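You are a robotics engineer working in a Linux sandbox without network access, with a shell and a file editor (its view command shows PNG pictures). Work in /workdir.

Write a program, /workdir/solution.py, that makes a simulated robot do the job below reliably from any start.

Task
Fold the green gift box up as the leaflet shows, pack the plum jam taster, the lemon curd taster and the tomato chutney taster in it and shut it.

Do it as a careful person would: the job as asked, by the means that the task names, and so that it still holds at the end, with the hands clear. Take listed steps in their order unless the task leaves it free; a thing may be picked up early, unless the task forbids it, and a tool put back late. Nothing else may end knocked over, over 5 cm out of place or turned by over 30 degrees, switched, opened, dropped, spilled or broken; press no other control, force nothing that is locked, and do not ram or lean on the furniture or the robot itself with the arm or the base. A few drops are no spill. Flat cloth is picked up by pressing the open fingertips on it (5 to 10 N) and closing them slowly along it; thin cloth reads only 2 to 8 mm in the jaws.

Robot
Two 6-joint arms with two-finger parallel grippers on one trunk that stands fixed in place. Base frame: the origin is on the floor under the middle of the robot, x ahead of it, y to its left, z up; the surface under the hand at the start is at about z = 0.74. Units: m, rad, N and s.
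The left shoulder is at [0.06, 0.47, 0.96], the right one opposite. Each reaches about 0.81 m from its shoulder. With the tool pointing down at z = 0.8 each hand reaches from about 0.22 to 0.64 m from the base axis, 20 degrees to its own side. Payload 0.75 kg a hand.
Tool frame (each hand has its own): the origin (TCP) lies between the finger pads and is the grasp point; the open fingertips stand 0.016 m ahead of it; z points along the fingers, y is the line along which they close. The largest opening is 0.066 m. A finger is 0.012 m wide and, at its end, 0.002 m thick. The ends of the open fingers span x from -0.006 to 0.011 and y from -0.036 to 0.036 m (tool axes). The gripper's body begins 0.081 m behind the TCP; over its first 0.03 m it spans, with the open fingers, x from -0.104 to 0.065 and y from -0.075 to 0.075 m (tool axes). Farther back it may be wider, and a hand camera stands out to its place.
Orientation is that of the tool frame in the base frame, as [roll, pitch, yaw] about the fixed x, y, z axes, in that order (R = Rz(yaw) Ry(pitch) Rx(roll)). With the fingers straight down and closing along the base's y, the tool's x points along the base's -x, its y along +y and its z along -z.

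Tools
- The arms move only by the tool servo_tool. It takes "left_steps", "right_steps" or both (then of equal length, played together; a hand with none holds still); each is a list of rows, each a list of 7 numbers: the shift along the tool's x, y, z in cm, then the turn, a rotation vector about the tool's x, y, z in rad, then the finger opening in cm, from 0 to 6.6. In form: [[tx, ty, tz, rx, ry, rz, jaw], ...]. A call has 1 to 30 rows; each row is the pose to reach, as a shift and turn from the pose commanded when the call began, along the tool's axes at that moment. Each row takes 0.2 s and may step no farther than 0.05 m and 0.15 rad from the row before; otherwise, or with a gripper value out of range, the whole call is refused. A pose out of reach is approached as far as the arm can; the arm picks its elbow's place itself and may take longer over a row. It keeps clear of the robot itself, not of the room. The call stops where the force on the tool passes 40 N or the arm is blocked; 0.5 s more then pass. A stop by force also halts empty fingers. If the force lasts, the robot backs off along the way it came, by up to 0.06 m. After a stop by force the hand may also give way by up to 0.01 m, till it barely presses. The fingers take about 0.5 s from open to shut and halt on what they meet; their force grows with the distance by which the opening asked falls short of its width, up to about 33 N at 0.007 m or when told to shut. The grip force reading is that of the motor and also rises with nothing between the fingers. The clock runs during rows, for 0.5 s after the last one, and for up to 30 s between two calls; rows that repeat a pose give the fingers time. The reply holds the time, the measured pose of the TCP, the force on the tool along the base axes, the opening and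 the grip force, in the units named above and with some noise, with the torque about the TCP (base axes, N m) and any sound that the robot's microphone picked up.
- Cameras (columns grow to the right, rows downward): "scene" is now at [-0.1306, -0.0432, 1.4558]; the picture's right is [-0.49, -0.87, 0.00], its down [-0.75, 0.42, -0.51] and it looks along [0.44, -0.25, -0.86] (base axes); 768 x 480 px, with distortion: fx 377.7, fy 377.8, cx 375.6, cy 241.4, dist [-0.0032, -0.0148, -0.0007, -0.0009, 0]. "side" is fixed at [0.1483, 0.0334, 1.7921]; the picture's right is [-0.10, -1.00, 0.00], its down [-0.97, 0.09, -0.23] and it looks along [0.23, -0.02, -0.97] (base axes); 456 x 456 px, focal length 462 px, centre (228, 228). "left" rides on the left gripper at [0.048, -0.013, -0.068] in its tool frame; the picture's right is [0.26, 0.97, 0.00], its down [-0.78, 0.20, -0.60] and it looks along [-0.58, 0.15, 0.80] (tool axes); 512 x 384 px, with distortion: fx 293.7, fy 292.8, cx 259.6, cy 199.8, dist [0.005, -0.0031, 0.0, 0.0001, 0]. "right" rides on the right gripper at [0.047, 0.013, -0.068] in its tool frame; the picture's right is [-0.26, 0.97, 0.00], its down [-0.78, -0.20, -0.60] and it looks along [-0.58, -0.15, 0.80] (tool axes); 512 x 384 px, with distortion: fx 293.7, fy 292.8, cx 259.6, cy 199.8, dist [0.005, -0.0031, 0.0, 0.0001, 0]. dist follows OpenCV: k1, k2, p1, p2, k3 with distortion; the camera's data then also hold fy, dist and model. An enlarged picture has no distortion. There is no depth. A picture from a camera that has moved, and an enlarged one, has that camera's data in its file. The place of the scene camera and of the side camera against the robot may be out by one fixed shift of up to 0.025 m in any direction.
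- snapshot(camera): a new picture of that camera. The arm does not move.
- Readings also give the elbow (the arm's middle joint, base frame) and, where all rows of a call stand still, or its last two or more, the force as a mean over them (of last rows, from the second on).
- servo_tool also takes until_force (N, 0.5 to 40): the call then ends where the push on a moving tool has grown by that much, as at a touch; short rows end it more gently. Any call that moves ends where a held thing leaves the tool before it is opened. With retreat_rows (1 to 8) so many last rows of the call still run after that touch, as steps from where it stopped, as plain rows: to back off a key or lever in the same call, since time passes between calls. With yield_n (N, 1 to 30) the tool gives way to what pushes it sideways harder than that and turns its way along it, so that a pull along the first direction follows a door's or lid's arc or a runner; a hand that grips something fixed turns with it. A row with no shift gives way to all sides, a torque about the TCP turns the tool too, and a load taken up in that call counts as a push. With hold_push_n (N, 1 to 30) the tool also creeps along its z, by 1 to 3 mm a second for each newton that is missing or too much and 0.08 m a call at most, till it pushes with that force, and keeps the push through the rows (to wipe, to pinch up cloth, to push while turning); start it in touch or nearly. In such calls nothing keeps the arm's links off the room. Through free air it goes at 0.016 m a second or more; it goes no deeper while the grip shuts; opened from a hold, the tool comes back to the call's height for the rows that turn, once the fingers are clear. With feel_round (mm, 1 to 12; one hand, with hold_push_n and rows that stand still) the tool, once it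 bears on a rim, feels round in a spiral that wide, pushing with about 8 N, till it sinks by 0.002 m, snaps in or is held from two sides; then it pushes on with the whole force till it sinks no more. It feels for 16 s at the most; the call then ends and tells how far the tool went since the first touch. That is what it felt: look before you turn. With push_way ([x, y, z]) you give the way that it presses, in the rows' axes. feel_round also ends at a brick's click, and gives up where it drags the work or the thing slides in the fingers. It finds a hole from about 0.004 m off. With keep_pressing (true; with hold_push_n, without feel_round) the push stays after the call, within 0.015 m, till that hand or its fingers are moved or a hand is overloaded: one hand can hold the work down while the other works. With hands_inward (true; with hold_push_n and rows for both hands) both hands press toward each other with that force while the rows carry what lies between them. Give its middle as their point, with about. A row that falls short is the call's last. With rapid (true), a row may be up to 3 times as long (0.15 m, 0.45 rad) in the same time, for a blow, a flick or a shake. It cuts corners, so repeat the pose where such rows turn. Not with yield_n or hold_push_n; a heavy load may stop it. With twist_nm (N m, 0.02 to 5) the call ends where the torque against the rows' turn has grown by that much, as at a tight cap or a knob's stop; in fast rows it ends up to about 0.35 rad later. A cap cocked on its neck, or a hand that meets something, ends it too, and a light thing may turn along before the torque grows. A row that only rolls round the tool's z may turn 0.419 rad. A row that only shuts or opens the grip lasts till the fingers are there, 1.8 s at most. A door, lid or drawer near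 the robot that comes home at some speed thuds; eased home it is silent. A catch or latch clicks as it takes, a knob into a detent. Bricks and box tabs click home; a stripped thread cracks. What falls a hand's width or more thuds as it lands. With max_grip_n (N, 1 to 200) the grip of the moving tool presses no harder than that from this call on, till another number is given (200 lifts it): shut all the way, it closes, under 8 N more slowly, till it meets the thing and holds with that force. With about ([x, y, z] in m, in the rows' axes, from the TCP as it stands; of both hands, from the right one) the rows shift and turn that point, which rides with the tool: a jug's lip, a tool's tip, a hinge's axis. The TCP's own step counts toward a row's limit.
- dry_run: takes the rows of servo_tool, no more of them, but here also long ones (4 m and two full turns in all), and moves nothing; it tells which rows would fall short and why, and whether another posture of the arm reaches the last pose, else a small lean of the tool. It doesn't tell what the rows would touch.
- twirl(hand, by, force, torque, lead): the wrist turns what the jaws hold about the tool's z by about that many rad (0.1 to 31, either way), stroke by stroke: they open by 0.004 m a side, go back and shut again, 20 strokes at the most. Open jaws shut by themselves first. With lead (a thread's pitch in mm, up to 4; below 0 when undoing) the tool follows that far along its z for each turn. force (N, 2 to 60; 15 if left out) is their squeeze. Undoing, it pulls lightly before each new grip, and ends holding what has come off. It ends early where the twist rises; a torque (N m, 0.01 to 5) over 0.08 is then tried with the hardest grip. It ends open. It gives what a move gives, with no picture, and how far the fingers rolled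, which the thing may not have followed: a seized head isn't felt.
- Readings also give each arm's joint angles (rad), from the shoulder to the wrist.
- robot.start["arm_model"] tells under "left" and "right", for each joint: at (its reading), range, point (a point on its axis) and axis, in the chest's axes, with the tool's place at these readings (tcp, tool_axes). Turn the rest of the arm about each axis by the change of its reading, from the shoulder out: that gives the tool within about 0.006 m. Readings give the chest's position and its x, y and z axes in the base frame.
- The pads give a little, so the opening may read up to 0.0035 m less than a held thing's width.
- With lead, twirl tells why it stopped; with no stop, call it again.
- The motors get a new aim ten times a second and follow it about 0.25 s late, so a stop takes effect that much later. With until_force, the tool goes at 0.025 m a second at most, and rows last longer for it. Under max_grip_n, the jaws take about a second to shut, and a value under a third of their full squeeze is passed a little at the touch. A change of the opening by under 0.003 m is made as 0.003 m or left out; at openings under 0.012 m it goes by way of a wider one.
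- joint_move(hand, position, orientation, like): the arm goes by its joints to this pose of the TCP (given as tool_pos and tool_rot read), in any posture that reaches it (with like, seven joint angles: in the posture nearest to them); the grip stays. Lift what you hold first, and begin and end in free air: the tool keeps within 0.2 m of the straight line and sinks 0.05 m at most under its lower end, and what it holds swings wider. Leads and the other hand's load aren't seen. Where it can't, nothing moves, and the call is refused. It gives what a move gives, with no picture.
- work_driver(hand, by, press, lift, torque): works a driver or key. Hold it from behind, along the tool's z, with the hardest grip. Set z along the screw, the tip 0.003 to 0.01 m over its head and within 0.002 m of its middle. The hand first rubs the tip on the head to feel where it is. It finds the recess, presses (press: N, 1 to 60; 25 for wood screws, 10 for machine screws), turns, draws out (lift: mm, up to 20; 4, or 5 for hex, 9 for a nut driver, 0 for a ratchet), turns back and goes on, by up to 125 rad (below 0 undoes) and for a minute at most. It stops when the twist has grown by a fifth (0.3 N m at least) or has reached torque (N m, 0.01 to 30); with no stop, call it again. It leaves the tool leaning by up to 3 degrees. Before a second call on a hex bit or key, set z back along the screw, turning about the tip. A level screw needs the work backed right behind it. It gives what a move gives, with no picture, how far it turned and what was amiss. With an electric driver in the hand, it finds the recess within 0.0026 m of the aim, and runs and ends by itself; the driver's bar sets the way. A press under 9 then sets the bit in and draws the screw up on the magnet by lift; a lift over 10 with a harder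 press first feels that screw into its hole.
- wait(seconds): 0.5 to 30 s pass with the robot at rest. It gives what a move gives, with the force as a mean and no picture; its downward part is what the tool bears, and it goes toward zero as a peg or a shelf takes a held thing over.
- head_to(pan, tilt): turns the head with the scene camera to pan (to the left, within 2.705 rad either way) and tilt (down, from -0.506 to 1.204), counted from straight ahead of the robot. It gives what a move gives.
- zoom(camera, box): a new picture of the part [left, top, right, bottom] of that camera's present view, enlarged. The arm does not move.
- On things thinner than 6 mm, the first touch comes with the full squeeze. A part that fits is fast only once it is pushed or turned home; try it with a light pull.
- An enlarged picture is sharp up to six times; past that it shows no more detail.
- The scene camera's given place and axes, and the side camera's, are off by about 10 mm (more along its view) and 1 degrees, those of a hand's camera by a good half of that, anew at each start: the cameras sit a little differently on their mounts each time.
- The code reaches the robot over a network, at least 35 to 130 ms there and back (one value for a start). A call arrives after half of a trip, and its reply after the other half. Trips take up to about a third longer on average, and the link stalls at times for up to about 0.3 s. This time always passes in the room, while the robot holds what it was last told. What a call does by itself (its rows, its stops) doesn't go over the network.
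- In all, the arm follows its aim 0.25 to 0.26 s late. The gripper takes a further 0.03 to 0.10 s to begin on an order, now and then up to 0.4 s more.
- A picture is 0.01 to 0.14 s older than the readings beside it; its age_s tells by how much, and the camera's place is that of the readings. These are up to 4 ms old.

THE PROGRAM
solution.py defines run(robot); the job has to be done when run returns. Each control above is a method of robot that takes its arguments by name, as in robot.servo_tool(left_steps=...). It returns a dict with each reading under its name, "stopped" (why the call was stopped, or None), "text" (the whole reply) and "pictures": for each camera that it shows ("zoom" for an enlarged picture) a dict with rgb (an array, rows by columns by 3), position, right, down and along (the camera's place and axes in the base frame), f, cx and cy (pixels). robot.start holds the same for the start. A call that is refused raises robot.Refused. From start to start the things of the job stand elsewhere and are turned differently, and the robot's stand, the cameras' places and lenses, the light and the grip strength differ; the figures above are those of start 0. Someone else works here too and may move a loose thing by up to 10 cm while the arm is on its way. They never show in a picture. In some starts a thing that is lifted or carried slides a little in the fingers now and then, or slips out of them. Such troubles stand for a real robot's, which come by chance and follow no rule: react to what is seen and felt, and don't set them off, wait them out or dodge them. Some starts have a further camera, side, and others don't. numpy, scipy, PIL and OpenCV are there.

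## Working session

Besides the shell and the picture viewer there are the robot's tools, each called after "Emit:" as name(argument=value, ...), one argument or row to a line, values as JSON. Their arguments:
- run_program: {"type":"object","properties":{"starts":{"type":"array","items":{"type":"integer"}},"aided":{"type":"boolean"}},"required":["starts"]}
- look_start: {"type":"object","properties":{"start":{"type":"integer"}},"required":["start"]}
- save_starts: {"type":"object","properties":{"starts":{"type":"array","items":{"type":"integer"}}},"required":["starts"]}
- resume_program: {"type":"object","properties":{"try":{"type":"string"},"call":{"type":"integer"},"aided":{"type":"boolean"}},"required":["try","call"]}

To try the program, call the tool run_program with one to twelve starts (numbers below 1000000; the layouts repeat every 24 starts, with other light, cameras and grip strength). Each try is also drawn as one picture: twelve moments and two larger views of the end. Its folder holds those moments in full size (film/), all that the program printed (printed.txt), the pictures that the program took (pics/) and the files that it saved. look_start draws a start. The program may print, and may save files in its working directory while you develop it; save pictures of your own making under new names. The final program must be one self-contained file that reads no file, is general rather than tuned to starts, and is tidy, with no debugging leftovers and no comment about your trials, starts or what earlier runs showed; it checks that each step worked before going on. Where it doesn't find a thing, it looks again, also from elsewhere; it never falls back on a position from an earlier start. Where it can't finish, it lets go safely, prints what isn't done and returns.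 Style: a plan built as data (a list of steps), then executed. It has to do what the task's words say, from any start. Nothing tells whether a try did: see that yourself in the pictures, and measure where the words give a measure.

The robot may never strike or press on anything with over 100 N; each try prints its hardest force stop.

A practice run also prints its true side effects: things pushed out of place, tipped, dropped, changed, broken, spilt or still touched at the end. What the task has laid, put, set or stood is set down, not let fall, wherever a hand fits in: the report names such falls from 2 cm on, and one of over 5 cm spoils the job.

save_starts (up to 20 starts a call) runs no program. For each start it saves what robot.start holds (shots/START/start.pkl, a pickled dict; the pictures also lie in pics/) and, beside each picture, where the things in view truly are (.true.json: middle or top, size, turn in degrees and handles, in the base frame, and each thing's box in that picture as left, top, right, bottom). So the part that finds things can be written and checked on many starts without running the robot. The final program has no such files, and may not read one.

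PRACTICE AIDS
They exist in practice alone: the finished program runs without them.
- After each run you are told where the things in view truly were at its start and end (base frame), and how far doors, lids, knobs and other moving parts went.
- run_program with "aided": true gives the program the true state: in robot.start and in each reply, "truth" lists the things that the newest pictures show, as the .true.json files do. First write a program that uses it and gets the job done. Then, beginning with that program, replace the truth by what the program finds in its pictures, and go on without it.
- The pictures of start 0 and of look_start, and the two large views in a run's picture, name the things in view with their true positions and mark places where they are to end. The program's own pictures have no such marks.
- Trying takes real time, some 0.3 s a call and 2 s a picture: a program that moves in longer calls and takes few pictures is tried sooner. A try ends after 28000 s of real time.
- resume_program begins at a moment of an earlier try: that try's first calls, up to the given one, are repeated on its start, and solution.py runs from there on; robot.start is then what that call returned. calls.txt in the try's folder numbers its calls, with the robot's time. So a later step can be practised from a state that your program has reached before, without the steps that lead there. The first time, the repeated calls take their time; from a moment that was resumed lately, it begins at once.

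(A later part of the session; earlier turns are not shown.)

```bash
cd /workdir; cat src/p5_find.py src/p6_moves.py
```

```text
# ---------------------------------------------------------------- finding things

class Chart:
    """The level z as a view shows it, seen from straight above."""

    def __init__(self, view, z, low, high, step):
        self.low, self.step = np.array(low, float), step
        x, y = np.meshgrid(np.arange(low[0], high[0], step), np.arange(low[1], high[1], step))
        self.points = np.stack([x, y, np.full_like(x, z)], -1)
        self.pixels = view.project(self.points).astype(np.float32)

    def sample(self, image):
        return cv2.remap(image.astype(np.float32), self.pixels[..., 0], self.pixels[..., 1], cv2.INTER_LINEAR)


def find_blank(view):
    """Rough pose of the flat blank, or None."""
    chart = Chart(view, TABLE + CARD, (-200, -650), (1000, 850), 5.0)
    lit = view.bright > 50
    evidence = chart.sample(1.0 * (lit & (view.green > 0.03)) - (lit & (view.green < -0.045)))
    half, best = 64, (0, None)
    for yaw in np.arange(-180, 180, 3.0):
        shape = np.zeros((2 * half + 1, 2 * half + 1), np.uint8)
        for panel in PANELS.values():
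            corners = panel.outline @ flat_pose(0, 0, yaw)[:2, :2].T / chart.step + half
            cv2.fillPoly(shape, [np.int32(16 * corners)], 1, shift=4)
        pattern = 2.0 * shape - cv2.dilate(shape, np.ones((9, 9), np.uint8))
        _, score, _, corner = cv2.minMaxLoc(cv2.matchTemplate(evidence, pattern.astype(np.float32), cv2.TM_CCORR))
        if score / shape.sum() > best[0]:
            best = score / shape.sum(), flat_pose(*(chart.low + chart.step * (np.array(corner) + half)), yaw)
    return best[1] if best[0] > 0.5 else None


def cut_edges(panel):
    """The points of a panel's rim that lie on a cut and not on a crease, with their directions."""
    points, along, outward = rim_points(panel)
    cut = ~np.any([within(other.outline, points + 0.4 * outward) for other in PANELS.values()], 0)
    return points[cut] - (0, 0, CARD / 2), along[cut], outward[cut]


CUTS = {name: cut_edges(panel) for name, panel in PANELS.items()}


class Box:
    """The box's pose on the table and the angles of its creases."""

    def __init__(self, pose, angles=None):
        self.pose, self.angles = pose, dict.fromkeys(PANELS, 0.0) | (angles or {})

    def changed(self, shift=(0, 0, 0), angles=None):
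        """A copy, shifted by (u, v, degrees) and with some creases at other angles."""
        return Box(self.pose @ twist([*shift[:2], 0, 0, 0, np.radians(shift[2])]), self.angles | (angles or {}))

    def frames(self):
        frames = {None: self.pose}
        for name, panel in PANELS.items():
            frames[name] = frames[panel.parent] @ hinged(panel.point, panel.axis, self.angles[name])
        return [frames[name] for name in PANELS]

    def points(self):
        return np.vstack([carry(F, face_points(panel, 10)) for F, panel in zip(self.frames(), PANELS.values())])

    def cuts(self):
        """Middle, direction, outward normal and thickness direction of each piece of cut edge."""
        parts = [(carry(F, points), along @ F[:3, :3].T, outward @ F[:3, :3].T, np.tile(F[:3, 2], (len(points), 1)))
                 for F, (points, along, outward) in zip(self.frames(), CUTS.values())]
        return [np.vstack(part) for part in zip(*parts)]

    def hides(self, eye, points):
        """Which points lie behind a panel, seen from eye."""
        hidden = np.zeros(len(points), bool)
        for F, panel in zip(self.frames(), PANELS.values()):
            E, P = (carry(inv(F), p) - (0, 0, CARD / 2) for p in (eye, points))
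            behind = np.flatnonzero(P[:, 2] * np.sign(E[2]) < -0.5)
            hidden[behind] |= within(panel.outline, E + (P[behind] - E) * E[2] / (E[2] - P[behind, 2:]))
        return hidden

    def drawn(self, view):
        """1 where the view should show green card, 0 on cut edges and elsewhere."""
        image = np.zeros(view.green.shape, np.uint8)
        for F, panel in zip(self.frames(), PANELS.values()):
            for z in (0, CARD):
                corners = view.project(carry(F, np.insert(panel.outline, 2, z, 1)))
                cv2.fillPoly(image, [np.int32(16 * corners)], 1, shift=4)
        middle, along, outward, across = self.cuts()
        eye = view.pose[:3, 3]
        shown = np.sum(outward * (eye - middle), 1) > 0.2 * norm(eye - middle, axis=1)
        shown[shown] = ~self.hides(eye, middle[shown])
        corners = [(middle + a * along + b * across)[shown] for a, b in ((-2, -1.2), (2, -1.2), (2, 1.2), (-2, 1.2))]
        for quad in np.int32(16 * view.project(np.stack(corners, 1))):
            cv2.fillConvexPoly(image, quad, 0, shift=4)
        return image


class Sighting:
    """A view of the box; balls (centres, radii) cover what stands in front of it."""

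    def __init__(self, view, balls):
        self.view = view
        clear = np.ones(view.green.shape, np.uint8)
        for centre, radius in zip(carry(inv(view.pose), balls[0]), balls[1]):
            cv2.circle(clear, np.int32(view.pixels(centre)), int(radius * view.focal[0] / max(centre[2], 1)), 0, -1)
        green, brown = view.green > 0.04, view.green < -0.045
        self.evidence = (green.astype(np.float32) - (brown | (clear & ~green & (view.bright > 110)).astype(bool)))
        self.evidence *= view.bright > 12

    def score(self, box):
        return cv2.sumElems(self.evidence * box.drawn(self.view))[0]

    def slide(self, box, steps):
        """Shift and turn the box while that makes it cover more green."""
        best = self.score(box)
        for step in steps:
            for _ in range(12):
                tried = [box.changed(step * way * (1, 1, 0.4)) for way in np.vstack([np.eye(3), -np.eye(3)])]
                scores = [self.score(other) for other in tried]
                if max(scores) <= best:
                    break
                best, box = max(scores), tried[np.argmax(scores)]
        return box

    def scan(self, box, name):
        """Try one crease at all angles; without evidence it keeps the one it has."""
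        angles = np.arange(-9.0, 126, 3)
        scores = [self.score(box.changed(angles={name: angle})) - 1.5 * abs(angle - box.angles[name]) for angle in angles]
        return box.changed(angles={name: angles[np.argmax(scores)]})

    def refine(self, box):
        """Fit pose and angles to the edges of the green faces; also gives the number of edge points that fit."""
        view, camera = self.view, inv(self.view.pose)
        prior, x = np.r_[10, 10, 4, np.full(len(PANELS), 2.0)], np.zeros(3 + len(PANELS))

        def model(x):
            return box.changed(x[:3], {name: box.angles[name] + change for name, change in zip(PANELS, x[3:])})

        for reach in (6, 4, 3):
            middle, along, outward, across = model(x).cuts()
            lift = CARD / 2 * np.sign(np.sum(across * (view.pose[:3, 3] - middle), 1))[:, None]
            at, normal = view.normals(carry(camera, middle + lift * across), *(d @ camera[:3, :3].T for d in (along, outward)))
            image = model(x).drawn(view)
            inside, outside = (map_coordinates(image, (at + d * normal).T[::-1], order=0) for d in (-2.5, 2))
            found, score = find_edges(view.green, at, normal, reach, card_to_wood)
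            good = (inside > outside) & (score > 1) & ~model(x).hides(view.pose[:3, 3], middle)

            def residual(x):
                middle, _, _, across = model(x).cuts()
                return np.sum((view.project(middle + lift * across) - found) * normal, 1)[good] / 3

            x, _ = solve_robust(residual, x, prior, reach / 9, 2)
        return model(x), np.sum(np.abs(residual(x)) < 0.5)

    def fit(self, box, doubtful):
        for steps in ((32, 16, 8, 4, 2), (2, 1)):
            box = self.slide(box, steps)
            for name in doubtful:
                box = self.scan(box, name)
        return self.refine(box)


# ---------------------------------------------------------------- hand paths, in the box's frame

U, V, UP = np.eye(3)


def toward(tilt, azimuth):
    """A direction that leans by tilt from straight down."""
    return np.array([sind(tilt) * cosd(azimuth), sind(tilt) * sind(azimuth), -cosd(tilt)])


def fingertip(tip, pointing, closing, jaw, finger=0, push=(0, 0, 0)):
    """Aim for the middle of the fingertips, or with finger +1 or -1 for the tip on that side of closing."""
    return Aim(hand_pose(np.asarray(tip, float), pointing, np.asarray(closing, float), finger * jaw / 2), jaw, push)


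def drawn_back(aim, back, up=0):
    return Aim(pose(p=(0, 0, up)) @ aim.pose @ pose(p=(0, 0, -back)), aim.jaw)


def mirrored(aim, side):
    """An aim made for the left side, on the given side."""
    M = np.diag([1.0, side, 1, 1])
    return Aim(M @ aim.pose @ M, aim.jaw, aim.push * (1, side, 1))


def fork(angle, depth, slant, lean, jaw=66, push=(0, 0, 0)):
    """From the left, one finger behind the back wall and the other before it."""
    F = frame("back", {"back": angle})
    pointing = np.array([-cosd(lean) * sind(slant), -cosd(lean) * cosd(slant), sind(lean)])
    tip = carry(F, (102, 90 - depth, 0 if jaw else CARD / 2))
    tip[2] = max(tip[2], 2.6)
    return fingertip(tip, F[:3, :3] @ pointing, -F[:3, 2], jaw, 1, push)


def astride(F, point, pointing, inside, outside):
    """The fingertips that far inside and outside of a panel's middle plane, with the hand's camera on top."""
    pointing, normal = F[:3, :3] @ pointing, F[:3, 2]
    middle = carry(F, (*point, CARD / 2)) + normal * (inside - outside) / 2
    return fingertip(middle, pointing, normal * -np.sign(np.cross(normal, pointing)[2]), inside + outside)


def at_ear(wall, angle, along, inside, outside, low=False):
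    """The left hand at the crease between a wall and its left ear."""
    end, radius, slant, lean = (1, 48 - 6 * low, 19, 5) if wall == "back" else (-1, 42 - 18 * low, 58, 0)
    pointing = -V * cosd(slant) - end * U * sind(slant) - UP * sind(lean)
    return astride(frame(wall, {wall: angle}), (end * (56.5 + radius), 90 + along), pointing, inside, outside)


def at_front_wall(angle, jaw):
    """The left hand astride the front wall."""
    return astride(frame("front", {"front": angle}), (-98, 25), U * cosd(15) - V * sind(15), jaw / 2, jaw / 2)


def on_side_wall(outer, rolled, inset, tilt, lean, jaw=None, gap=0, force=0):
    """The left hand's upper finger on the left inner wall; with no jaw given, the other backs the outer wall."""
    F = frame("left inner", {"left outer": outer, "left top": rolled / 2, "left inner": rolled / 2})
    ray = lambda angle: V * cosd(angle) + UP * sind(angle)
    tip = carry(F, (5, 226.7, 0)) - inset * ray(max(outer + rolled, 114 - tilt)) + gap * V
    tip = tip + 2 * ray(-tilt) * (outer + rolled < 170)
    tip[2] = max(tip[2], 4.5)
    return fingertip(tip, U * sind(lean) - ray(90 - tilt) * cosd(lean), ray(-tilt),
                     (95 - tip[1]) / cosd(tilt) if jaw is None else jaw, -1, force * F[:3, 2])


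class Edge:
    """A panel's free edge, worked by the outer finger of a hand that stands over it."""

    def __init__(self, hinge, outward, radius, roll):
        self.hinge, self.outward = np.array([*hinge, CARD / 2]), np.asarray(outward, float)
        self.radius, self.roll = radius, roll

    def ray(self, angle):
        return self.outward * cosd(angle) + UP * sind(angle)

    def finger(self, tip, tilt, jaw, push):
        return fingertip(tip, -self.ray(90 - tilt), self.roll * self.outward, jaw, self.roll, push)

    def at_rim(self, angle, gap=0, clear=0, squeeze=0, down=0):
        """The fingertip against the rim, level with the panel's underside."""
        tip = self.hinge + (self.radius + gap) * self.ray(angle) + (clear - CARD / 2) * self.ray(angle + 90)
        return self.finger(tip, 8, 66, -squeeze * self.ray(angle) - down * UP)

    def behind(self, angle, gap=0, squeeze=0):
        """The fingertip a little way under the rim, or behind the panel once that is steep."""
        tilt, jaw = np.interp(angle, (70, 150), (15, 20)), np.interp(angle, (70, 150), (66, 40))
        rim = self.hinge + self.radius * self.ray(angle) - CARD / 2 * self.ray(angle + 90)
        tip = rim - 8 * self.ray(max(angle, 84 - tilt)) + gap * self.outward
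        tip[2] = max(tip[2], 2.5)
        return self.finger(tip, tilt, jaw, -squeeze * self.ray(angle))


def pressing(place, side, tilt, azimuth, jaw, height=0, force=0, roll=0):
    """Both fingertips side by side on the flat card, the hand leaning to its own side."""
    pointing = toward(tilt, -side * azimuth)
    closing = spin(pointing * np.radians(roll)) @ np.cross(UP, pointing)
    return fingertip((*place, CARD + 5 * sind(tilt) + height), pointing, closing, jaw, push=-force * UP)


def at_lid_foot(angle, jaw, depth=14, push=(0, 0, 0)):
    """The left hand astride the lid, just above the back wall."""
    aim = astride(frame("back", {"back": angle}), (143, 82.2 - depth), -V * cosd(19) - U * sind(19), jaw / 2, jaw / 2)
    return Aim(aim.pose, jaw, push)


def at_side_wall(side, height, jaw, force=0):
    """A hand astride a finished side wall."""
    return mirrored(fingertip((5, 90, height), U * sind(33) - UP * cosd(33), V, jaw, push=-force * UP), side)


def at_jar(place, tilt, azimuth, jaw, force=0):
    """The right hand on the lid of a jar that stands at place."""
    pointing = toward(tilt, azimuth)
    return fingertip(place + (JAR_HEIGHT - 12) * UP, pointing, np.cross(pointing, UP), jaw, push=-force * UP)


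def over_front_wall(side, jaw, force=0, height=52):
    """A hand astride the finished box's front wall."""
    return mirrored(fingertip((-56.5, 42, height), toward(40, -90), U, jaw, push=-force * UP), side)


def at_flap(angle, jaw, depth=14, slant=22, roll=1):
    """The left hand astride the flap of the upright lid."""
    F = frame("flap", {"back": 90, "flap": angle})
    pointing = F[:3, :3] @ (-V * cosd(slant) - U * sind(slant))
    return fingertip(carry(F, (266, 77 - depth, CARD / 2)), pointing, roll * F[:3, 2], jaw)


def at_wing(along, inside, outside, height=180):
    """The left hand at the crease between the upright lid and its left wing."""
    return astride(frame("lid", {"back": 90}), (height, 82.2 + along), -V * cosd(15) - U * sind(15), inside, outside)


def on_wall_top(side, height=0, force=0):
    """Shut fingers on top of a finished side wall, leaning away from the lid."""
    return mirrored(fingertip((-5, 91, 69 + height), toward(42, -90), -V, 0, push=-force * UP), side)


def over_corner(lid, flap, tilt, gap=0, force=0, jaw=None):
    """The left hand's fingers on the outsides of lid and flap; with a jaw given, on the lid alone."""
    angles = {"back": 90, "lid": lid, "flap": flap}
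    L, F = frame("lid", angles), frame("flap", angles)
    across = U * cosd(tilt) + UP * sind(tilt)
    if jaw is None:
        front = carry(F, (230.7 + 34, 10, 0))
        jaw = (L[:3, 3] - front) @ L[:3, 2] / (across @ L[:3, 2])
        rear = front + jaw * across
    else:
        rear = carry(L, (230.7 - 30, 10, 0))
    return fingertip(rear + gap * UP, toward(tilt, 0), across, jaw, 1, force * L[:3, 2])
```

```bash
cd /workdir; cat dev/dbg.py
```

```text
import pickle
np.set_printoptions(linewidth=200, suppress=True, precision=1)
def short(n): return ''.join(w[0] for w in n.split()[3:])
def truth_box(reply):
    b=[t for t in reply['truth'] if t['name']=='green gift box'][0]
    return flat_pose(b['centre'][0]*1000,b['centre'][1]*1000,b['yaw']+90),b
def truth_angles(reply,keys=None):
    o={short(t['name']):round(t['now'],1) for t in reply.get('truth',[]) if 'now' in t}
    return ' '.join(f'{k}={v}' for k,v in sorted(o.items()) if (keys is None and abs(v)>=0.5) or (keys and k in keys))
PARK={'left':np.array([-0.1,-0.35,1.9,0,1.55,-0.1]),'right':np.array([-0.1,-0.35,1.9,0,1.55,-0.1])}
class Exp:
    def __init__(s,robot,cal=True):
        s.rig=Rig(robot); s.robot=robot; s.B=truth_box(robot.start)[0]; s.log=[]
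    def calibrate(s):
        rig=s.rig
        rig.turn_head(carry(s.B,(30,0,0)))
        views={h:[] for h in HANDS}
        for h in HANDS: rig.swing(h,PARK[h])
        for h,sg in(('left',1),('right',-1)):
            arm=rig.arms[h]
            for tip,tilt,az,roll,jaw in [((-90,60,150),0,0,0,66),((-60,90,110),30,-90,40,66),((-60,110,110),40,-90,-30,66),((20,110,130),20,-120,80,66),((-90,40,120),15,-90,-30,40)]:
                T=s.B@hand_pose(np.array(tip)*(1,sg,1),toward(tilt,az*sg),np.array([0,1.,0]))@pose(spin([0,0,np.radians(roll*sg)]))
                rig.move({h:[Aim(T,jaw)]},pace=38,free=True)
                views[h].append(rig.look(h))
            rig.swing(h,PARK[h])
            arm.mount=fit_mount(views[h])
            for v in views[h]:
                _,v.rim=fit_blank(v,inv(v.read_pose@arm.mount)@s.B)
        B,res=calibrate(list(rig.arms.values()),views,s.B)
        print('cal',res,[len(v.rim[0]) for h in HANDS for v in views[h]],(inv(s.B)@B)[:3,3],yaw_of(B)-yaw_of(s.B))
        s.B=B
        for a in rig.arms.values(): a.read(rig.reply); a.goal=a.true_pose(a.want)
        v=rig.look_at(carry(B,BLANK_RIM[0])); T,_=fit_blank(v,inv(v.pose)@B); rig.scene_error=inv(v.given)@B@inv(T)
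        rig.scene.pose=rig.scene.given@rig.scene_error
        pickle.dump(dict(B=B,se=rig.scene_error,arms={h:(a.offset,a.droop,a.mount,a.learnt) for h,a in rig.arms.items()}),open('cal.pkl','wb'))
    def aim(s,tip,z,y,jaw=None,finger=0,push=(0,0,0)):
        return Aim(s.B@hand_pose(np.array(tip,float),z,np.array(y,float),finger),jaw,s.B[:3,:3]@np.array(push,float))
    def go(s,left=None,right=None,settle=False,**kw):
        P={h:(v if isinstance(v,list) else [v]) for h,v in(('left',left),('right',right)) if v is not None}
        s.rig.move(P,free=settle,**kw)
        if settle: s.rig.settle(list(P))
    def show(s,tag,hands='l',finger=0,keys=None):
        out=tag
        for h in HANDS:
            a=s.rig.arms[h]
            if h[0] in hands:
                out+=f" {h[0]} goal{np.round(tip_of(inv(s.B)@a.goal,finger)).astype(int)} at{tip_of(inv(s.B)@a.pose,finger)} F{np.round(s.B[:3,:3].T@a.force).astype(int)}"
                s.log.append(dict(tag=tag,h=h,q=a.q,want=a.want,slip=a.slip,push=a.push,F=a.force,M=s.rig.reply[h+'_ft_torque']))
        T,b=truth_box(s.rig.reply)
        print(out,'| box',np.round(carry(inv(s.B),np.array(b['centre'])*1000)).astype(int),round(yaw_of(T)-yaw_of(s.B)),b['tilt'],truth_angles(s.rig.reply,keys))
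    def look(s,at=(0,0,30),w=130):
        return s.rig.look_at(carry(s.B,np.array(at)+np.array([[0,w,0],[0,-w,0]])))
class Counted:
    def __init__(s,robot,n=0): s.__dict__.update(robot=robot,n=n)
    def __getattr__(s,k):
        v=getattr(s.robot,k)
        if k in('start','Refused'): return v
        def f(**kw):
            s.n+=1
            r=v(**kw)
            if r.get('stopped'): print('STOP',s.n,r['stopped'][:70])
            m=[l for l in r.get('text','').split('\n') if k in('servo_tool','wait') and not l.startswith(('time','left','right','chest','head pan','stopped'))]
            if m: print('HEARD',s.n,str(m)[:120])
            return r
        return f
import sys, io
class _P(pickle.Pickler):
    def persistent_id(s,o):
        if isinstance(o,Counted): return ('robot',)
        if isinstance(o,type) and globals().get(o.__name__) is o: return ('cls',o.__name__)
        return None
def save(obj,robot,tag=''):
    with open(f'ck{robot.n}.pkl','wb') as f: _P(f).dump(obj)
    print('CK',robot.n,tag)
def load(run,n,robot):
    c=Counted(robot,n)
    class U(pickle.Unpickler):
        def persistent_load(s,p): return c if p[0]=='robot' else globals()[p[1]]
    d=U(open(f'/workdir/runs/{run}/ck{n}.pkl','rb')).load()
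    if robot is not None:
        old=d.rig.reply; d.rig.note(robot.start)
        if 'truth' in robot.start and 'truth' in old:
            a,b=truth_box(old)[0],truth_box(robot.start)[0]
            if apart(a,b)[0]>2.5: print('REPLAY DIFFERS',b[:2,3]-a[:2,3])
    return d,c
def relocate(d,guess=None,quiet=False):
    rig=d.rig; B=d.B if guess is None else guess
    view=rig.look_at(carry(B,BLANK_RIM[0])*1.0)
    points,along,outward=BLANK_RIM
    x=np.zeros(3); C=inv(view.pose)
    at_=lambda x: C@B@twist([x[0],x[1],0,0,0,x[2]])
    for reach in(30,20,12,8,5,3,3):
        M=at_(x); at,normal=view.normals(carry(M,points),along@M[:3,:3].T,outward@M[:3,:3].T)
        found,score=find_edges(view.green,at,normal,reach,card_to_wood); g=score>1
        res=lambda x: np.sum((view.pixels(carry(at_(x),points[g]))-found[g])*normal[g],1)
        x,_=solve_robust(res,x,np.array([15,15,0.05]),max(0.7,reach/3))
    d.B=B@twist([x[0],x[1],0,0,0,x[2]])
    T=truth_box(rig.reply)[0]
    if not quiet: print('box',d.B[:2,3],round(yaw_of(d.B),1),'truth',T[:2,3],round(yaw_of(T)),'n',int(np.sum(np.abs(res(x))<1.2)))
def away(d,*hands):
    for h in hands or HANDS: d.rig.swing(h,PARK[h])
def turn2(d,to,P=16,u=-5):
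    def A(B,sg,z,f=0):
        tilt=10 if sg>0 else 28
        return Aim(B@hand_pose(np.array([u,sg*135,z]),toward(tilt,-90*sg),np.array([sg*1.,0,0])),50,(0,0,-f))
    both=lambda L,**k: d.go(left=[A(B,1,z,f) for B,z,f in L],right=[A(B,-1,z,f) for B,z,f in L],**k)
    B=d.B; obst(d)
    for h,sg in(('left',1),('right',-1)): d.rig.travel(h,[A(B,sg,130).pose,A(B,sg,4).pose,A(to,sg,4).pose,A(to,sg,130).pose])
    both([(B,12,0)],settle=True)
    both([(B,4,0),(B,4,P)],pace=6)
    d.rig.follow({h:[A(blend(B,to,t),SG[h],4,P) for t in(.25,.5,.75,1)] for h in HANDS},6,14,np.array([1,1,0]))
    both([(to,4,0),(to,15,0),(to,130,0)],pace=20)
def true_box(d):
    d.B=truth_box(d.rig.reply)[0]; print('box',d.B[:2,3],yaw_of(d.B))
def lift(d,hand,dz=120):
    T=d.rig.arms[hand].goal
    d.go(**{hand:[Aim(T),Aim(pose(p=(0,0,12))@T),Aim(pose(p=(0,0,dz))@T@pose(p=(0,0,-20)))]},pace=20)
def placed(B,a): return Aim(B@a.pose,a.jaw,B[:3,:3]@a.push)
def play(d,hand,aims,**k): d.go(**{hand:[placed(d.B,a) for a in aims]},**k)
def obst(d):
    d.ang={**getattr(d,'ang',{}),**angles_now(d)}; d.rig.obstacle=box_points(d.B,d.ang)
def park(d,*hands):
    for h in hands: obst(d); d.rig.park(h)
def goto(d,hand,*aims): obst(d); d.rig.travel(hand,[d.B@a.pose for a in aims])
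def dwell(d,t=8): d.rig.note(d.robot.wait(seconds=t))
def hook(d,hand,E,top,key,F=5):
  got=lambda: (obst(d),round(sum(d.ang[k] for k in key),1))[1]
  def seat(F):
    play(d,hand,[E.at_rim(0,5,5)],settle=True)
    play(d,hand,[E.at_rim(0,4,0.3)]+[E.at_rim(0,0,0.3,f,1) for f in(1,F/2,F)],pace=1.5)
  for attempt in range(3):
    tb(d); goto(d,hand,E.at_rim(0,5,120),E.at_rim(0),E.behind(top)); seat(F)
    play(d,hand,[E.at_rim(a,squeeze=F) for a in(3,19)],pace=0.9,ease=0.008); g1=got(); dwell(d,5); g1b=got()
    play(d,hand,[E.at_rim(12,squeeze=F/2),E.at_rim(8,2),E.at_rim(6,6)],pace=2,ease=0.004); g2=got(); seat(4)
    play(d,hand,[E.at_rim(4,0,-1,4),E.behind(12,squeeze=4),E.behind(20,squeeze=3)],pace=1.5,ease=0.008); g3=got()
    play(d,hand,[E.behind(a,squeeze=2) for a in np.linspace(26,top,5)],pace=5)
    print('hook',key[0],g1,g1b,g2,g3,got())
    if got()>top-22: return
    play(d,hand,[E.behind(top,10),drawn_back(E.behind(top,10),0,60)])
  raise Failed('hook')
def unhook(d,hand,E,top):
    play(d,hand,[E.behind(top-10),E.behind(top/2,4),E.behind(top/3,14),drawn_back(E.behind(top/3,14),0,70)],pace=8)
def need(d,**kw):
    obst(d)
    for k,v in kw.items():
        if NAMES[k] not in angles_now(d): peek(d,NAMES[k])
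        if d.ang[NAMES[k]]<v: raise Failed(f'{k}={d.ang[NAMES[k]]}')
def press(d,hand,place,tilt,az,jaw,P=24,H=(0,0,0),roll=0,high=False):
    A=lambda h,f=0: pressing(place,1 if hand=='left' else -1,tilt,az,jaw,h,f,roll)
    if high:
        goto(d,hand,drawn_back(A(0),20,190),A(0)); play(d,hand,[drawn_back(A(0),20,170)],settle=True)
    else: goto(d,hand,drawn_back(A(0),20,120),A(0))
    play(d,hand,[A(10)],settle=True); play(d,hand,[A(0),A(0,18)],pace=4)
    regulate(d,hand,18,H)
def regulate(d,hand,P,H=(0,0,0),want=29):
    arm=d.rig.arms[hand]; L=[]
    for _ in range(4):
        lack=want-norm(arm.force); L.append(round(norm(arm.force)))
        if abs(lack)<2.5 and len(L)>1: break
        P=np.clip(P+0.55*lack,10,32); d.go(**{hand:[Aim(arm.goal,None,d.B[:3,:3]@H-P*UP)]})
    print('pin',L,round(P),arm.force)
NAMES={'fw':'front','bw':'back','l':'lid','tf':'flap'}
for _s in('left','right'): NAMES.update({_s[0]+'fe':_s+' front ear',_s[0]+'be':_s+' back ear',_s[0]+'ow':_s+' outer',_s[0]+'wt':_s+' top',_s[0]+'iw':_s+' inner',_s[0]+'lw':_s+' wing'})
def angles_now(d): return {NAMES[short(t['name'])]:t['now'] for t in d.rig.reply.get('truth',[]) if 'now' in t}
def tb(d): d.B=truth_box(d.rig.reply)[0]
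def grip(d,hand): return f"w{d.rig.arms[hand].width:.1f} g{d.rig.reply[hand+'_gripper_force']:.0f}"
SG={'left':1,'right':-1}
def sided(hand,L): return [mirrored(a,SG[hand]) for a in L]
def firm(d,hand,aims,pace=7,limit=6,**k): d.rig.follow({hand:[placed(d.B,a) for a in aims]},pace,limit,**k)
_show=Exp.show
def note(d,hand,tag,K=None,finger=0):
    a=d.rig.arms[hand]; T,b=truth_box(d.rig.reply); R=d.B[:3,:3].T
    print(tag,f"w{a.width:.0f}",np.round(tip_of(inv(d.B)@a.goal,finger)).astype(int),'miss',R@d.rig.miss(hand),'push',np.round(R@a.push).astype(int),'F',round(norm(a.force)),round(norm(d.rig.arms[HANDS[hand=='left']].force)),'box',np.round(carry(inv(d.B),np.array(b['centre'])*1000)).astype(int),round(yaw_of(T)-yaw_of(d.B)),b['tilt'],truth_angles(d.rig.reply,K))
def snap(d,tag):
    obst(d); B=truth_box(d.rig.reply)[0]; v=d.rig.look_at(box_points(B,d.ang)[::7])
    pickle.dump(dict(rgb=v.rgb,pose=v.pose,focal=v.focal,centre=v.centre,B=B,ang=dict(d.ang),now=angles_now(d),tilt=truth_box(d.rig.reply)[1]['tilt'],balls=[a.balls(a.q) for a in d.rig.arms.values()]),open(f'snap{d.robot.n}_{tag}.pkl','wb'))
def ear(d,hand,wall,hold=False,each=False):
    K=(wall[0]+'w',hand[0]+wall[0]+'e','l',hand[0]+'lw')
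    a=76 if wall=='back' else 82
    A=lambda *L: sided(hand,[at_ear(wall,a+s[0],*s[1:]) for s in L])
    n=lambda t: note(d,hand,t,K)
    first=A((0,70,44,22,1),(0,46,44,22,1)); bend=A((0,44,78,-12,1),(0,38,93,-27,1),(0,24,104,-38,1),(0,6,108,-42,1),(0,-10,106,-40,1))
    again=A((0,60,106,-40,1),(2,58,24,20)); D=-16 if wall=='back' else -19; over=A((2,20,24,20),(3,2,28,20),(5,D,26,14),(8,D,12,1.5)); out=A((8,D,44,8),(4,62,44,12))
    up=A((16,-19,10,1.5),(24,-19,10,1.5)) if hold else []
    top=drawn_back(first[0],10,110)
    goto(d,hand,top,*first,*bend,*again,*over,*up,*out); play(d,hand,first[:1],settle=True); play(d,hand,first[1:],pace=10)
    for b in bend:
        firm(d,hand,[b])
        if each: n('bend')
    dwell(d,2)
    play(d,hand,again,pace=15,settle=True)
    for o in over:
        firm(d,hand,[o])
        if each or o is over[-1]: n('over')
    if hold: return
    dwell(d); play(d,hand,out+[drawn_back(out[-1],10,110)],pace=12); n('out'); need(d,**{K[1]:75})
def sideK(hand): return tuple(hand[0]+k for k in('ow','wt','iw','be','fe'))+('fw','bw')
def side1(d,hand,lean=0):
    s=SG[hand]; n=lambda t: note(d,hand,t,sideK(hand))
    E=Edge((5,s*165.1),s*V,61.6,-1)
    hook(d,hand,E,62,[hand+' top',hand+' inner',hand+' outer']); dwell(d,3); unhook(d,hand,E,62); n('off')
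    A=lambda *L: sided(hand,[on_side_wall(*s[:4],lean,*s[4:]) for s in L])
    first=A((0,20,14,42,0,24),(0,20,14,42,0)); up=A((15,24,16,45,0),(35,28,16,45,10),(55,34,16,45,35),(75,45,18,45,55),(80,52,18,45,58))
    goto(d,hand,drawn_back(first[0],20,70),*first,*up); play(d,hand,first[:1],settle=True); play(d,hand,first[1:],pace=6)
    firm(d,hand,up); dwell(d); n('dwelt')
    back=A((60,36,18,45,40),(45,22,18,45,30,12))
    play(d,hand,back+[drawn_back(back[-1],20,60)],pace=10); n('out')
def carry_box(d,to,fw=84):
    A=lambda j,more=0: at_front_wall(fw+more,j); B=d.B; obst(d)
    d.rig.travel('left',[B@drawn_back(A(36),0,110).pose,B@A(36).pose,to@A(0).pose,to@drawn_back(A(36),0,110).pose])
    play(d,'left',[drawn_back(A(36),35)],settle=True); play(d,'left',[A(36)],settle=True); play(d,'left',[A(0),A(0)]); note(d,'left','grip',('fw',))
    d.rig.follow({'left':[placed(to,A(0))]},8,4); d.B=to; note(d,'left','carried',('fw',))
    play(d,'left',[A(0,9)],pace=5); play(d,'left',[A(36,4),A(36,4),drawn_back(A(36),35),drawn_back(A(36),35,80)],pace=15); note(d,'left','off',('fw',))
def side2(d,hand,lean=33,each=True):
    n=lambda t: note(d,hand,t,sideK(hand))
    A=lambda *L: sided(hand,[on_side_wall(*s[:4],lean,*s[4:]) for s in L])
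    first=A((45,22,18,45,30,14)); up=A((55,34,16,45,35),(75,45,18,45,55),(84,62,18,45,58),(88,80,20,35),(90,100,20,25),(90,125,20,12),(90,150,20,4),(90,170,18,0),(90,180,18,0))
    goto(d,hand,drawn_back(first[0],20,60),*first,*up); play(d,hand,first,settle=True)
    if each: save(d,d.robot,'at side')
    for i,a in enumerate(up):
        firm(d,hand,[a],limit=6)
        if each and i>3: n('up')
        if norm(d.rig.miss(hand))>14: raise Failed('roll')
    play(d,hand,[Aim(a.pose,5)]*3); n('pinch '+grip(d,hand)); dwell(d,2); play(d,hand,[Aim(a.pose,24)]*2); n('open')
    play(d,hand,[drawn_back(Aim(a.pose,24),70)],pace=12); n('out')
def hold_back(d,P=8,top=91):
    A=lambda a: Aim(at_ear('back',a,-19,10,1.5).pose,11.5,-P*UP); K=('bw','lbe','l','llw','fw')
    play(d,'left',[A(72)]); lift(d,'right'); note(d,'left','alone',K)
    firm(d,'left',[A(82),A(top)],ways=np.array([1,1,0])); note(d,'left','held',K)
def back_wall(d,to):
    K=('bw','l','llw','lbe'); n=lambda t: note(d,'left',t,K)
    E=Edge((85,90),V,51.5,1)
    under=[fork(0,-58,0,-33,60),fork(0,-7,0,-33,60)]
    up=[fork(*s) for s in[(10,-7,4,-35,20),(25,-7,12,-31,5),(45,-7,17,-15,5),(60,-7,17,0,5),(72,-7,17,8,6),(76,20,17,6,8),(85,20,17,4,8)]]
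    over=[fork(a,20,17,l,0,(-H,0,-P)) for a,l,H,P in[(85,4,4,12),(97,5,3.5,12),(108,5,2,11),(120,6,0.5,10),(131,6,-1,9)]]
    hook(d,'left',E,46,['left back ear']); unhook(d,'left',E,46); n('off')
    goto(d,'left',drawn_back(fork(0,-66,0,-33,60),0,60),*under,*up,*over)
    play(d,'left',[drawn_back(fork(0,-66,0,-33,60),0,12),drawn_back(fork(0,-64,0,-33,60),0,2)],settle=True)
    play(d,'left',under,pace=6); n('in')
    firm(d,'left',up); n('up')
    back_over(d,to)
def back_over(d,to):
    K=('bw','l','llw','lbe'); n=lambda t: note(d,'left',t,K)
    over=[fork(a,20,17,l,0,(-H,0,-P)) for a,l,H,P in[(85,4,4,12),(97,5,3.5,12),(108,5,2,11),(120,6,0.5,10),(131,6,-1,9)]]
    play(d,'left',[fork(85,20,17,4,0,(-4,0,0))]*4+over[:1]); n('grip')
    lift(d,'right'); park(d,'right'); n('alone')
    firm(d,'left',over[1:],ways=np.array([1,1,0]),limit=5)
    dwell(d); n('dwelt')
    play(d,'left',[fork(110,20,17,5,0,(0,0,-8)),fork(90,20,17,4,0,(0,0,-4)),fork(80,20,17,3,0)],pace=8); n('back')
    d.rig.follow({'left':[placed(to,fork(80,20,17,3,0))]},8,4); d.B=to; n('carried')
    play(d,'left',[fork(72,20,17,0,30)]*2+[fork(72,-70,18,0,30),drawn_back(fork(72,-70,18,0,30),0,90)],pace=12); n('off')
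def front_wall(d):
    K=('fw','bw','l','lfe','rfe','rbe','rlw'); n=lambda t: note(d,'left',t,K)
    Q=E=Edge((-56.5,-30),-U,64,-1)
    hook(d,'left',E,75,['front'],7)
    firm(d,'left',[Q.behind(a) for a in(95,115,135,142,149)],limit=10)
    dwell(d); n('dwelt')
    play(d,'left',[Q.behind(a) for a in(125,105,85)]+[Q.behind(76,6),drawn_back(Q.behind(76,6),0,90)],pace=10); n('out'); need(d,fw=60)
def drag_to(d,A):
    for _ in range(3):
        dist,turn=apart(d.B,A)
        if dist<6 and turn<0.05: break
        turn2(d,A); park(d,'left','right'); relocate(d,A)
def fresh(robot):
    robot=Counted(robot); d=Exp(robot); d.calibrate(); return d,robot
def hold_lid(d,a=71,top=91,P=8):
    K=('bw','l','llw','fw'); A=at_lid_foot
    goto(d,'left',drawn_back(A(a,44,-70),0,60),A(a,44,-70),A(a,44),A(top,0))
    play(d,'left',[A(a,44,-70)],settle=True); play(d,'left',[A(a,44)],pace=15,settle=True); play(d,'left',[A(a,0)]*3); note(d,'left','gripped',K)
    firm(d,'left',[A(82,0,push=-P/2*UP),A(top,0,push=-P*UP)],ways=np.array([1,1,0])); note(d,'left','held',K)
def peek(d,name):
    P=carry(d.B@frame(name,d.ang),face_points(PANELS[name],20)); px=d.rig.scene.project(P).mean(0)
    r=d.robot.zoom(camera='scene',box=[float(x) for x in(px[0]-24,px[1]-15,px[0]+24,px[1]+15)])
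    d.ang.update({NAMES[short(t['name'])]:t['now'] for t in r.get('truth',[]) if 'now' in t})
def guarded(d,f):
    try: f()
    except Failed as e:
        import traceback; print('FAILED',e,[t.name for t in traceback.extract_tb(e.__traceback__)][1:]); save(d,d.robot,'failed')
def hand_zoom(d,hand,pts):
    v=d.rig.look(hand); px=v.project(carry(d.B,np.array(pts,float))); lo,hi=px.min(0),px.max(0); m=(lo+hi)/2; h=max((hi-lo)[0]/512,(hi-lo)[1]/384,1/6)*np.array([256,192])
    m=np.clip(m,h,np.array([512,384])-h)
    return d.robot.zoom(camera=hand,box=[float(x) for x in(*(m-h),*(m+h))])
def peer(d,hand,eye,at,up=UP):
    z=unit(np.array(at,float)-eye); x=unit(np.cross(z,up)); C=d.B@pose(np.c_[x,np.cross(z,x),z],eye)
    for flip in(0,np.pi):
        T=C@pose(spin([0,0,flip]))@inv(d.rig.arms[hand].mount)
        if d.rig.arms[hand].posture([T]) is not None: break
    obst(d); d.rig.travel(hand,[T]); d.go(**{hand:[Aim(T,66)]})

def free_lid(d):
    A=at_lid_foot; play(d,'left',[A(89,0)]+[A(89,44)]*3+[A(88,44,-70),drawn_back(A(88,44,-70),0,80)])
def click(d,hand):
    n=lambda t: note(d,hand,t+' '+grip(d,hand),sideK(hand)[:3])
    A=lambda z,w,f=0: mirrored(fingertip((5,90,z),U*sind(33)-UP*cosd(33),V,w,0,-f*UP),SG[hand])
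    play(d,hand,[A(36,28)],pace=12,settle=True); d.rig.limit_grip(hand,4)
    play(d,hand,[A(36,0)]*8); n('shut')
    for z,f in((30,4),(22,8),(16,8)): play(d,hand,[A(z,0,f)],pace=3); n('down')
    play(d,hand,[A(16,28)]*3); d.rig.limit_grip(hand,200)
    play(d,hand,[drawn_back(A(16,28),80)],pace=12); n('out')
def drag_by_side(d,hand,to):
    A=lambda z,w: at_side_wall(SG[hand],z,w); B=d.B; obst(d)
    d.rig.travel(hand,[B@drawn_back(A(40,30),70).pose,B@A(40,30).pose,to@A(40,30).pose,to@drawn_back(A(40,30),70).pose])
    play(d,hand,[drawn_back(A(40,30),45)],settle=True); play(d,hand,[A(40,30)],pace=15); play(d,hand,[A(40,0)]*3)
    d.rig.follow({hand:[placed(blend(B,to,t),A(40.5,0)) for t in(.5,1)]},10,4); d.B=to; note(d,hand,'carried',('fw',))
    play(d,hand,[A(40,30)]*3+[drawn_back(A(40,30),70)],pace=15); note(d,hand,'off',('fw',))
def jars_true(reply): return {t['name'].split()[0]:np.array(t['centre'])*1000 for t in reply.get('truth',[]) if t['name'].endswith(' taster')}
def pack(d,jar,place,tilt):
    rig=d.rig; arm=rig.arms['right']; obst(d); foot=np.array([*jar[:2],745.])
    az=np.degrees(np.arctan2(jar[1]+470,jar[0]-60))-22; G=lambda w,up=0: drawn_back(at_jar(foot,tilt,az,w),0,up)
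    P=lambda w,up=0,f=0: placed(d.B,drawn_back(at_jar(np.array([*place,CARD]),tilt,0,w,f),0,up))
    rig.travel('right',[G(62,90).pose,G(62).pose,G(62,90).pose,P(62,85).pose,P(62).pose])
    d.go(right=[G(62,35)],settle=True); d.go(right=[G(62)],pace=12,settle=True); d.go(right=[G(36)]*4); w=arm.width; g=grip(d,'right')
    d.go(right=[G(36,20),G(36,85)],pace=15,holding=True); d.go(right=[P(36,85)],pace=25,holding=True); d.go(right=[P(36,50)],pace=15,settle=True,holding=True)
    d.go(right=[P(36,6)],pace=10,settle=True,holding=True); m=rig.miss('right'); d.go(right=[P(36,-1.5)],pace=3,holding=True); m2=rig.miss('right')
    d.go(right=[P(50,-1)]*3); d.go(right=[P(50,15),drawn_back(P(50,15),30,60)],pace=12)
    print('jar',g,m,m2,{k:np.round(carry(inv(d.B),v)).astype(int).tolist() for k,v in jars_true(rig.reply).items()})
def hold_front(d,hand,P=14):
    A=lambda *a: over_front_wall(SG[hand],*a)
    goto(d,hand,drawn_back(A(30),70),A(30)); play(d,hand,[drawn_back(A(30),35)],settle=True); play(d,hand,[A(30)],pace=12,settle=True)
    play(d,hand,[A(0)]*4+[A(0,P)]); note(d,hand,'hold '+grip(d,hand),('fw',))
def free_front(d,hand):
    A=lambda *a: over_front_wall(SG[hand],*a)
    play(d,hand,[A(0),A(30),A(30),drawn_back(A(30),70)],pace=20)
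def flap(d,peak=135,each=True):
    h='left'; n=lambda t: note(d,h,t,('tf','l','llw')); A=at_flap
    turn=[A(a,0) for a in np.linspace(0,peak,6)[1:]]; back=[A(peak-25,0),A(0.62*peak-6,0)]; r=0.62*peak-6
    goto(d,h,drawn_back(A(0,30),50),A(0,30),*turn); play(d,h,[drawn_back(A(0,30),35)],settle=True); play(d,h,[A(0,30)],pace=12); play(d,h,[A(0,0)]*4); n('grip')
    for a in turn:
        firm(d,h,[a],pace=9,limit=4)
        if each: n('turn')
    dwell(d); play(d,h,back,pace=9); play(d,h,[A(r,24)]*3+[drawn_back(A(r,24),60)],pace=15); n('out')
def wing(d,hand,each=True):
    n=lambda t: note(d,hand,t,('tf','l',hand[0]+'lw')); A=lambda *L: sided(hand,[at_wing(*s) for s in L])
    first=A((75,44,22),(48,44,22)); bend=A((47,79,-13),(41,95,-29),(26,107,-41),(6,111,-45),(-12,108,-42))
    again=A((65,108,-42),(62,24,20)); over=A((24,24,20),(2,28,20),(-24,26,14),(-24,7.5,1.5)); out=A((-24,50,8),(62,50,12))
    goto(d,hand,drawn_back(first[0],20),*first,*bend,*again,*over,*out); play(d,hand,first[:1],settle=True); play(d,hand,first[1:],pace=10)
    for b in bend:
        firm(d,hand,[b])
        if each: n('bend')
    dwell(d,2); play(d,hand,again,pace=15,settle=True); n('again')
    for o in over:
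        firm(d,hand,[o])
        if each or o is over[-1]: n('over')
    dwell(d); play(d,hand,out,pace=12); n('out')
def hold_top(d,hand,P=15):
    A=lambda *a: on_wall_top(SG[hand],*a)
    goto(d,hand,drawn_back(A(8),50),A(0)); play(d,hand,[A(8)],settle=True); play(d,hand,[A(0),A(0,P)],pace=3); note(d,hand,'hold',(hand[0]+'wt',))
def shut(d,each=True):
    h='left'; n=lambda t: note(d,h,t,('tf','l','llw','rlw','fw')); A=over_corner
    first=A(0,77,-24); first=Aim(first.pose,56)
    way=[A(*s) for s in[(15,84,-18),(30,97,-3),(42,109,8),(52,112,15),(60,112,21),(66,110,24)]]
    last=[A(*s) for s in[(69,104,22,0,0,60),(80,97,12,0,0,66),(90,90,5,0,0,66),(91,90,5,0,5,66)]]
    goto(d,h,drawn_back(first,10,50),first,*way,*last); play(d,h,[drawn_back(first,10,15)],settle=True); play(d,h,[first],pace=10); n('at')
    for a in way+last:
        firm(d,h,[a],pace=6,limit=4)
        if each: n('shut')
    dwell(d); n('dwelt'); play(d,h,[Aim(a.pose),drawn_back(a,0,10),drawn_back(a,0,80)],pace=8); n('off')
```

```bash
cd /workdir; cat dev/e48.py; echo ------; cat dev/e49.py; echo -----; cat dev/e50.py; echo ----; cat dev/e51.py; echo ----; cat dev/e52.py; echo -----; cat dev/off.py; echo ----; cat dev/t31.py; echo ----; cat dev/t32.py; echo; cat dev/mont.py
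```

```text
def side2b(d,hand,lean=33):
    n=lambda t: note(d,hand,t,sideK(hand)[:3])
    A=lambda *L: sided(hand,[on_side_wall(*s[:4],lean,*s[4:]) for s in L])
    up=A((55,34,16,45,35),(75,45,18,45,55),(84,62,18,45,58),(88,80,20,35),(90,100,20,25),(90,125,16,12),(90,142,10,4),(90,152,9,0))
    for i,a in enumerate(up):
        firm(d,hand,[a],limit=6)
        if i>3: n('up')
    save(d,d.robot,'low')
    P=lambda w,z=13,j=None: mirrored(fingertip((5,95-w/2,z),U*sind(lean)-UP*cosd(lean),V,w if j is None else j),SG[hand])
    for w,j in((28,28),(22,20),(16,10),(11,3)):
        play(d,hand,[P(w,13,j)]*3,pace=4); n('pinch '+grip(d,hand))
    dwell(d,2); n('dwelt'); play(d,hand,[P(10,13,28)]*2); n('open')
def run(robot):
    d,robot=load('079_start0',580,robot); guarded(d,lambda: chain(d,robot))
def chain(d,robot):
    tb(d); side2b(d,'left'); save(d,robot,'rolled')
    if d.rig.arms['left'].width>0 and angles_now(d).get('left outer',0)>85: click(d,'left')
------
def run(robot):
    d,robot=load('080_start0',611,robot); guarded(d,lambda: chain(d,robot))
def chain(d,robot):
    tb(d); h='left'; A=lambda z,w,f=0: at_side_wall(1,z,w,f); n=lambda t: note(d,h,t+' '+grip(d,h),sideK(h)[:3])
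    play(d,h,[A(36,28)],pace=12,settle=True); play(d,h,[A(36,0)]*4); n('shut'); play(d,h,[A(36,28)]*3+[A(80,28),A(80,4)],pace=15,settle=True); n('above')
    for f in(8,16,22): play(d,h,[A(72,4,f)],pace=3); n('top')
    dwell(d,2); play(d,h,[A(72,4),A(85,4)]); n('off')
    lift(d,'right',190); park(d,'right'); tb(d); drag_by_side(d,'left',flat_pose(345,105,40)); park(d,'left'); snap(d,'E'); true_box(d); save(d,robot,'E')
    for jar,place,tilt in(((404,-336),(24,0),27),((390,-274),(-15,31),17),((376,-213),(-15,-31),17)): pack(d,jar,place,tilt); tb(d)
    park(d,'right'); snap(d,'packed'); save(d,robot,'packed')
-----
def run(robot):
    d,robot=load('081_start0',643,robot); guarded(d,lambda: chain(d,robot))
def chain(d,robot):
    for jar,place,tilt in(((404,-336),(24,0),27),((390,-274),(-15,31),17),((376,-213),(-15,-31),17)): pack(d,jar,place,tilt); tb(d)
    park(d,'right'); snap(d,'packed'); save(d,robot,'packed')
    drag_by_side(d,'left',flat_pose(340,100,0)); park(d,'left'); true_box(d); snap(d,'F'); save(d,robot,'F')
----
def run(robot):
    d,robot=load('082_start0',724,robot); guarded(d,lambda: chain(d,robot))
def chain(d,robot):
    hold_front(d,'right'); tb(d); flap(d); save(d,robot,'flap'); tb(d); wing(d,'left'); save(d,robot,'lwing')
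    free_front(d,'right'); park(d,'right'); tb(d); hold_front(d,'left'); tb(d); wing(d,'right',False); free_front(d,'left'); park(d,'right','left'); snap(d,'wings'); save(d,robot,'wings')
----
def run(robot):
    d,robot=load('084_start0',838,robot); guarded(d,lambda: chain(d,robot))
def chain(d,robot):
    shut(d); lift(d,'right'); park(d,'left','right'); dwell(d,20); snap(d,'shut'); print(d.ang)
-----
import pickle,json,sys
exec(''.join(open(f'/workdir/src/{f}').read() for f in sorted(__import__('os').listdir('/workdir/src')) if f[0]=='p' and f[1] in '12345678'))
exec(open('/workdir/dev/dbg.py').read())
S=lambda k: pickle.load(open(f'/workdir/shots/{k}/start.pkl','rb'))
def TR(k):
    o={}
    for c in('scene','side','left','right'):
        try:
            for t in json.load(open(f'/workdir/shots/{k}/pics/000_{c}.true.json'))['things']: o[t['name']]=t
        except FileNotFoundError: pass
    return o
----
exec(open('/workdir/dev/off.py').read())
from PIL import Image
T=[]
for k in range(24):
    v=View(S(k)['pictures']['scene']); c=Chart(v,TABLE,(150,-450),(800,550),4.0)
    s=v.smooth; sat=(s[...,0]-s[...,2])/(s.sum(-1)+40)
    rgb=np.dstack([c.sample(v.rgb[...,i]) for i in range(3)]); sa=c.sample(sat); br=c.sample(v.bright); g=c.sample(v.green)
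    wood=np.median(sa[(g<-0.06)&(br>60)]); wb=np.median(br[(g<-0.06)&(br>60)])
    pale=(sa<0.55*wood)&(g<0.02)&(br>0.75*wb)
    pale=cv2.morphologyEx(pale.astype(np.uint8),cv2.MORPH_OPEN,np.ones((2,2),np.uint8))>0
    im=rgb.copy(); im[pale]=(255,0,255)
    for p in box_points(flat_pose(340,225,0),{})[::3]:
        im[int((p[1]+450)/4),int((p[0]-150)/4)]=(0,255,255)
    im=np.ascontiguousarray(np.uint8(im).transpose(1,0,2)[::-1,::-1]); cv2.putText(im,f'{k} {wood:.2f} {wb:.0f}',(2,158),0,0.4,(255,255,0)); T.append(im)
Image.fromarray(np.vstack([np.hstack(T[i:i+6]) for i in range(0,24,6)])).save('/tmp/m.png')
----
exec(open('/workdir/dev/off.py').read())
from PIL import Image
rows=[]
N=('plum jam taster','lemon curd taster','tomato chutney taster')
for k in(0,2,4,7,10,13,17,21):
    v=View(S(k)['pictures']['right']); T=TR(k); row=[]
    for n in N:
        p=np.array(T[n]['centre'][:2])*1000; c=Chart(v,783,p-40,p+40,0.5)
        row.append(np.dstack([c.sample(v.rgb[...,i]) for i in range(3)])[:160,:160])
    rows.append(np.vstack(row))
Image.fromarray(np.uint8(np.hstack(rows))).save('/tmp/m.png')

import sys
from PIL import Image, ImageDraw
import numpy as np
def mont(out, files, cols=2, w=None):
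    ims=[Image.open(f).convert('RGB') for f in files]
    if w: ims=[i.resize((w,int(i.height*w/i.width)),Image.LANCZOS) for i in ims]
    W=max(i.width for i in ims); H=max(i.height for i in ims)
    rows=(len(ims)+cols-1)//cols
    M=Image.new('RGB',(W*cols,H*rows))
    for k,(i,f) in enumerate(zip(ims,files)):
        M.paste(i,((k%cols)*W,(k//cols)*H))
        d=ImageDraw.Draw(M); d.rectangle([(k%cols)*W,(k//cols)*H,(k%cols)*W+7*len(f.split('/')[-1]),(k//cols)*H+12],fill='black'); d.text(((k%cols)*W+2,(k//cols)*H),f.split('/')[-1],fill='yellow')
    M.save(out)
if __name__=='__main__':
    mont(sys.argv[1],sys.argv[4:],int(sys.argv[2]),int(sys.argv[3]) or None)
```

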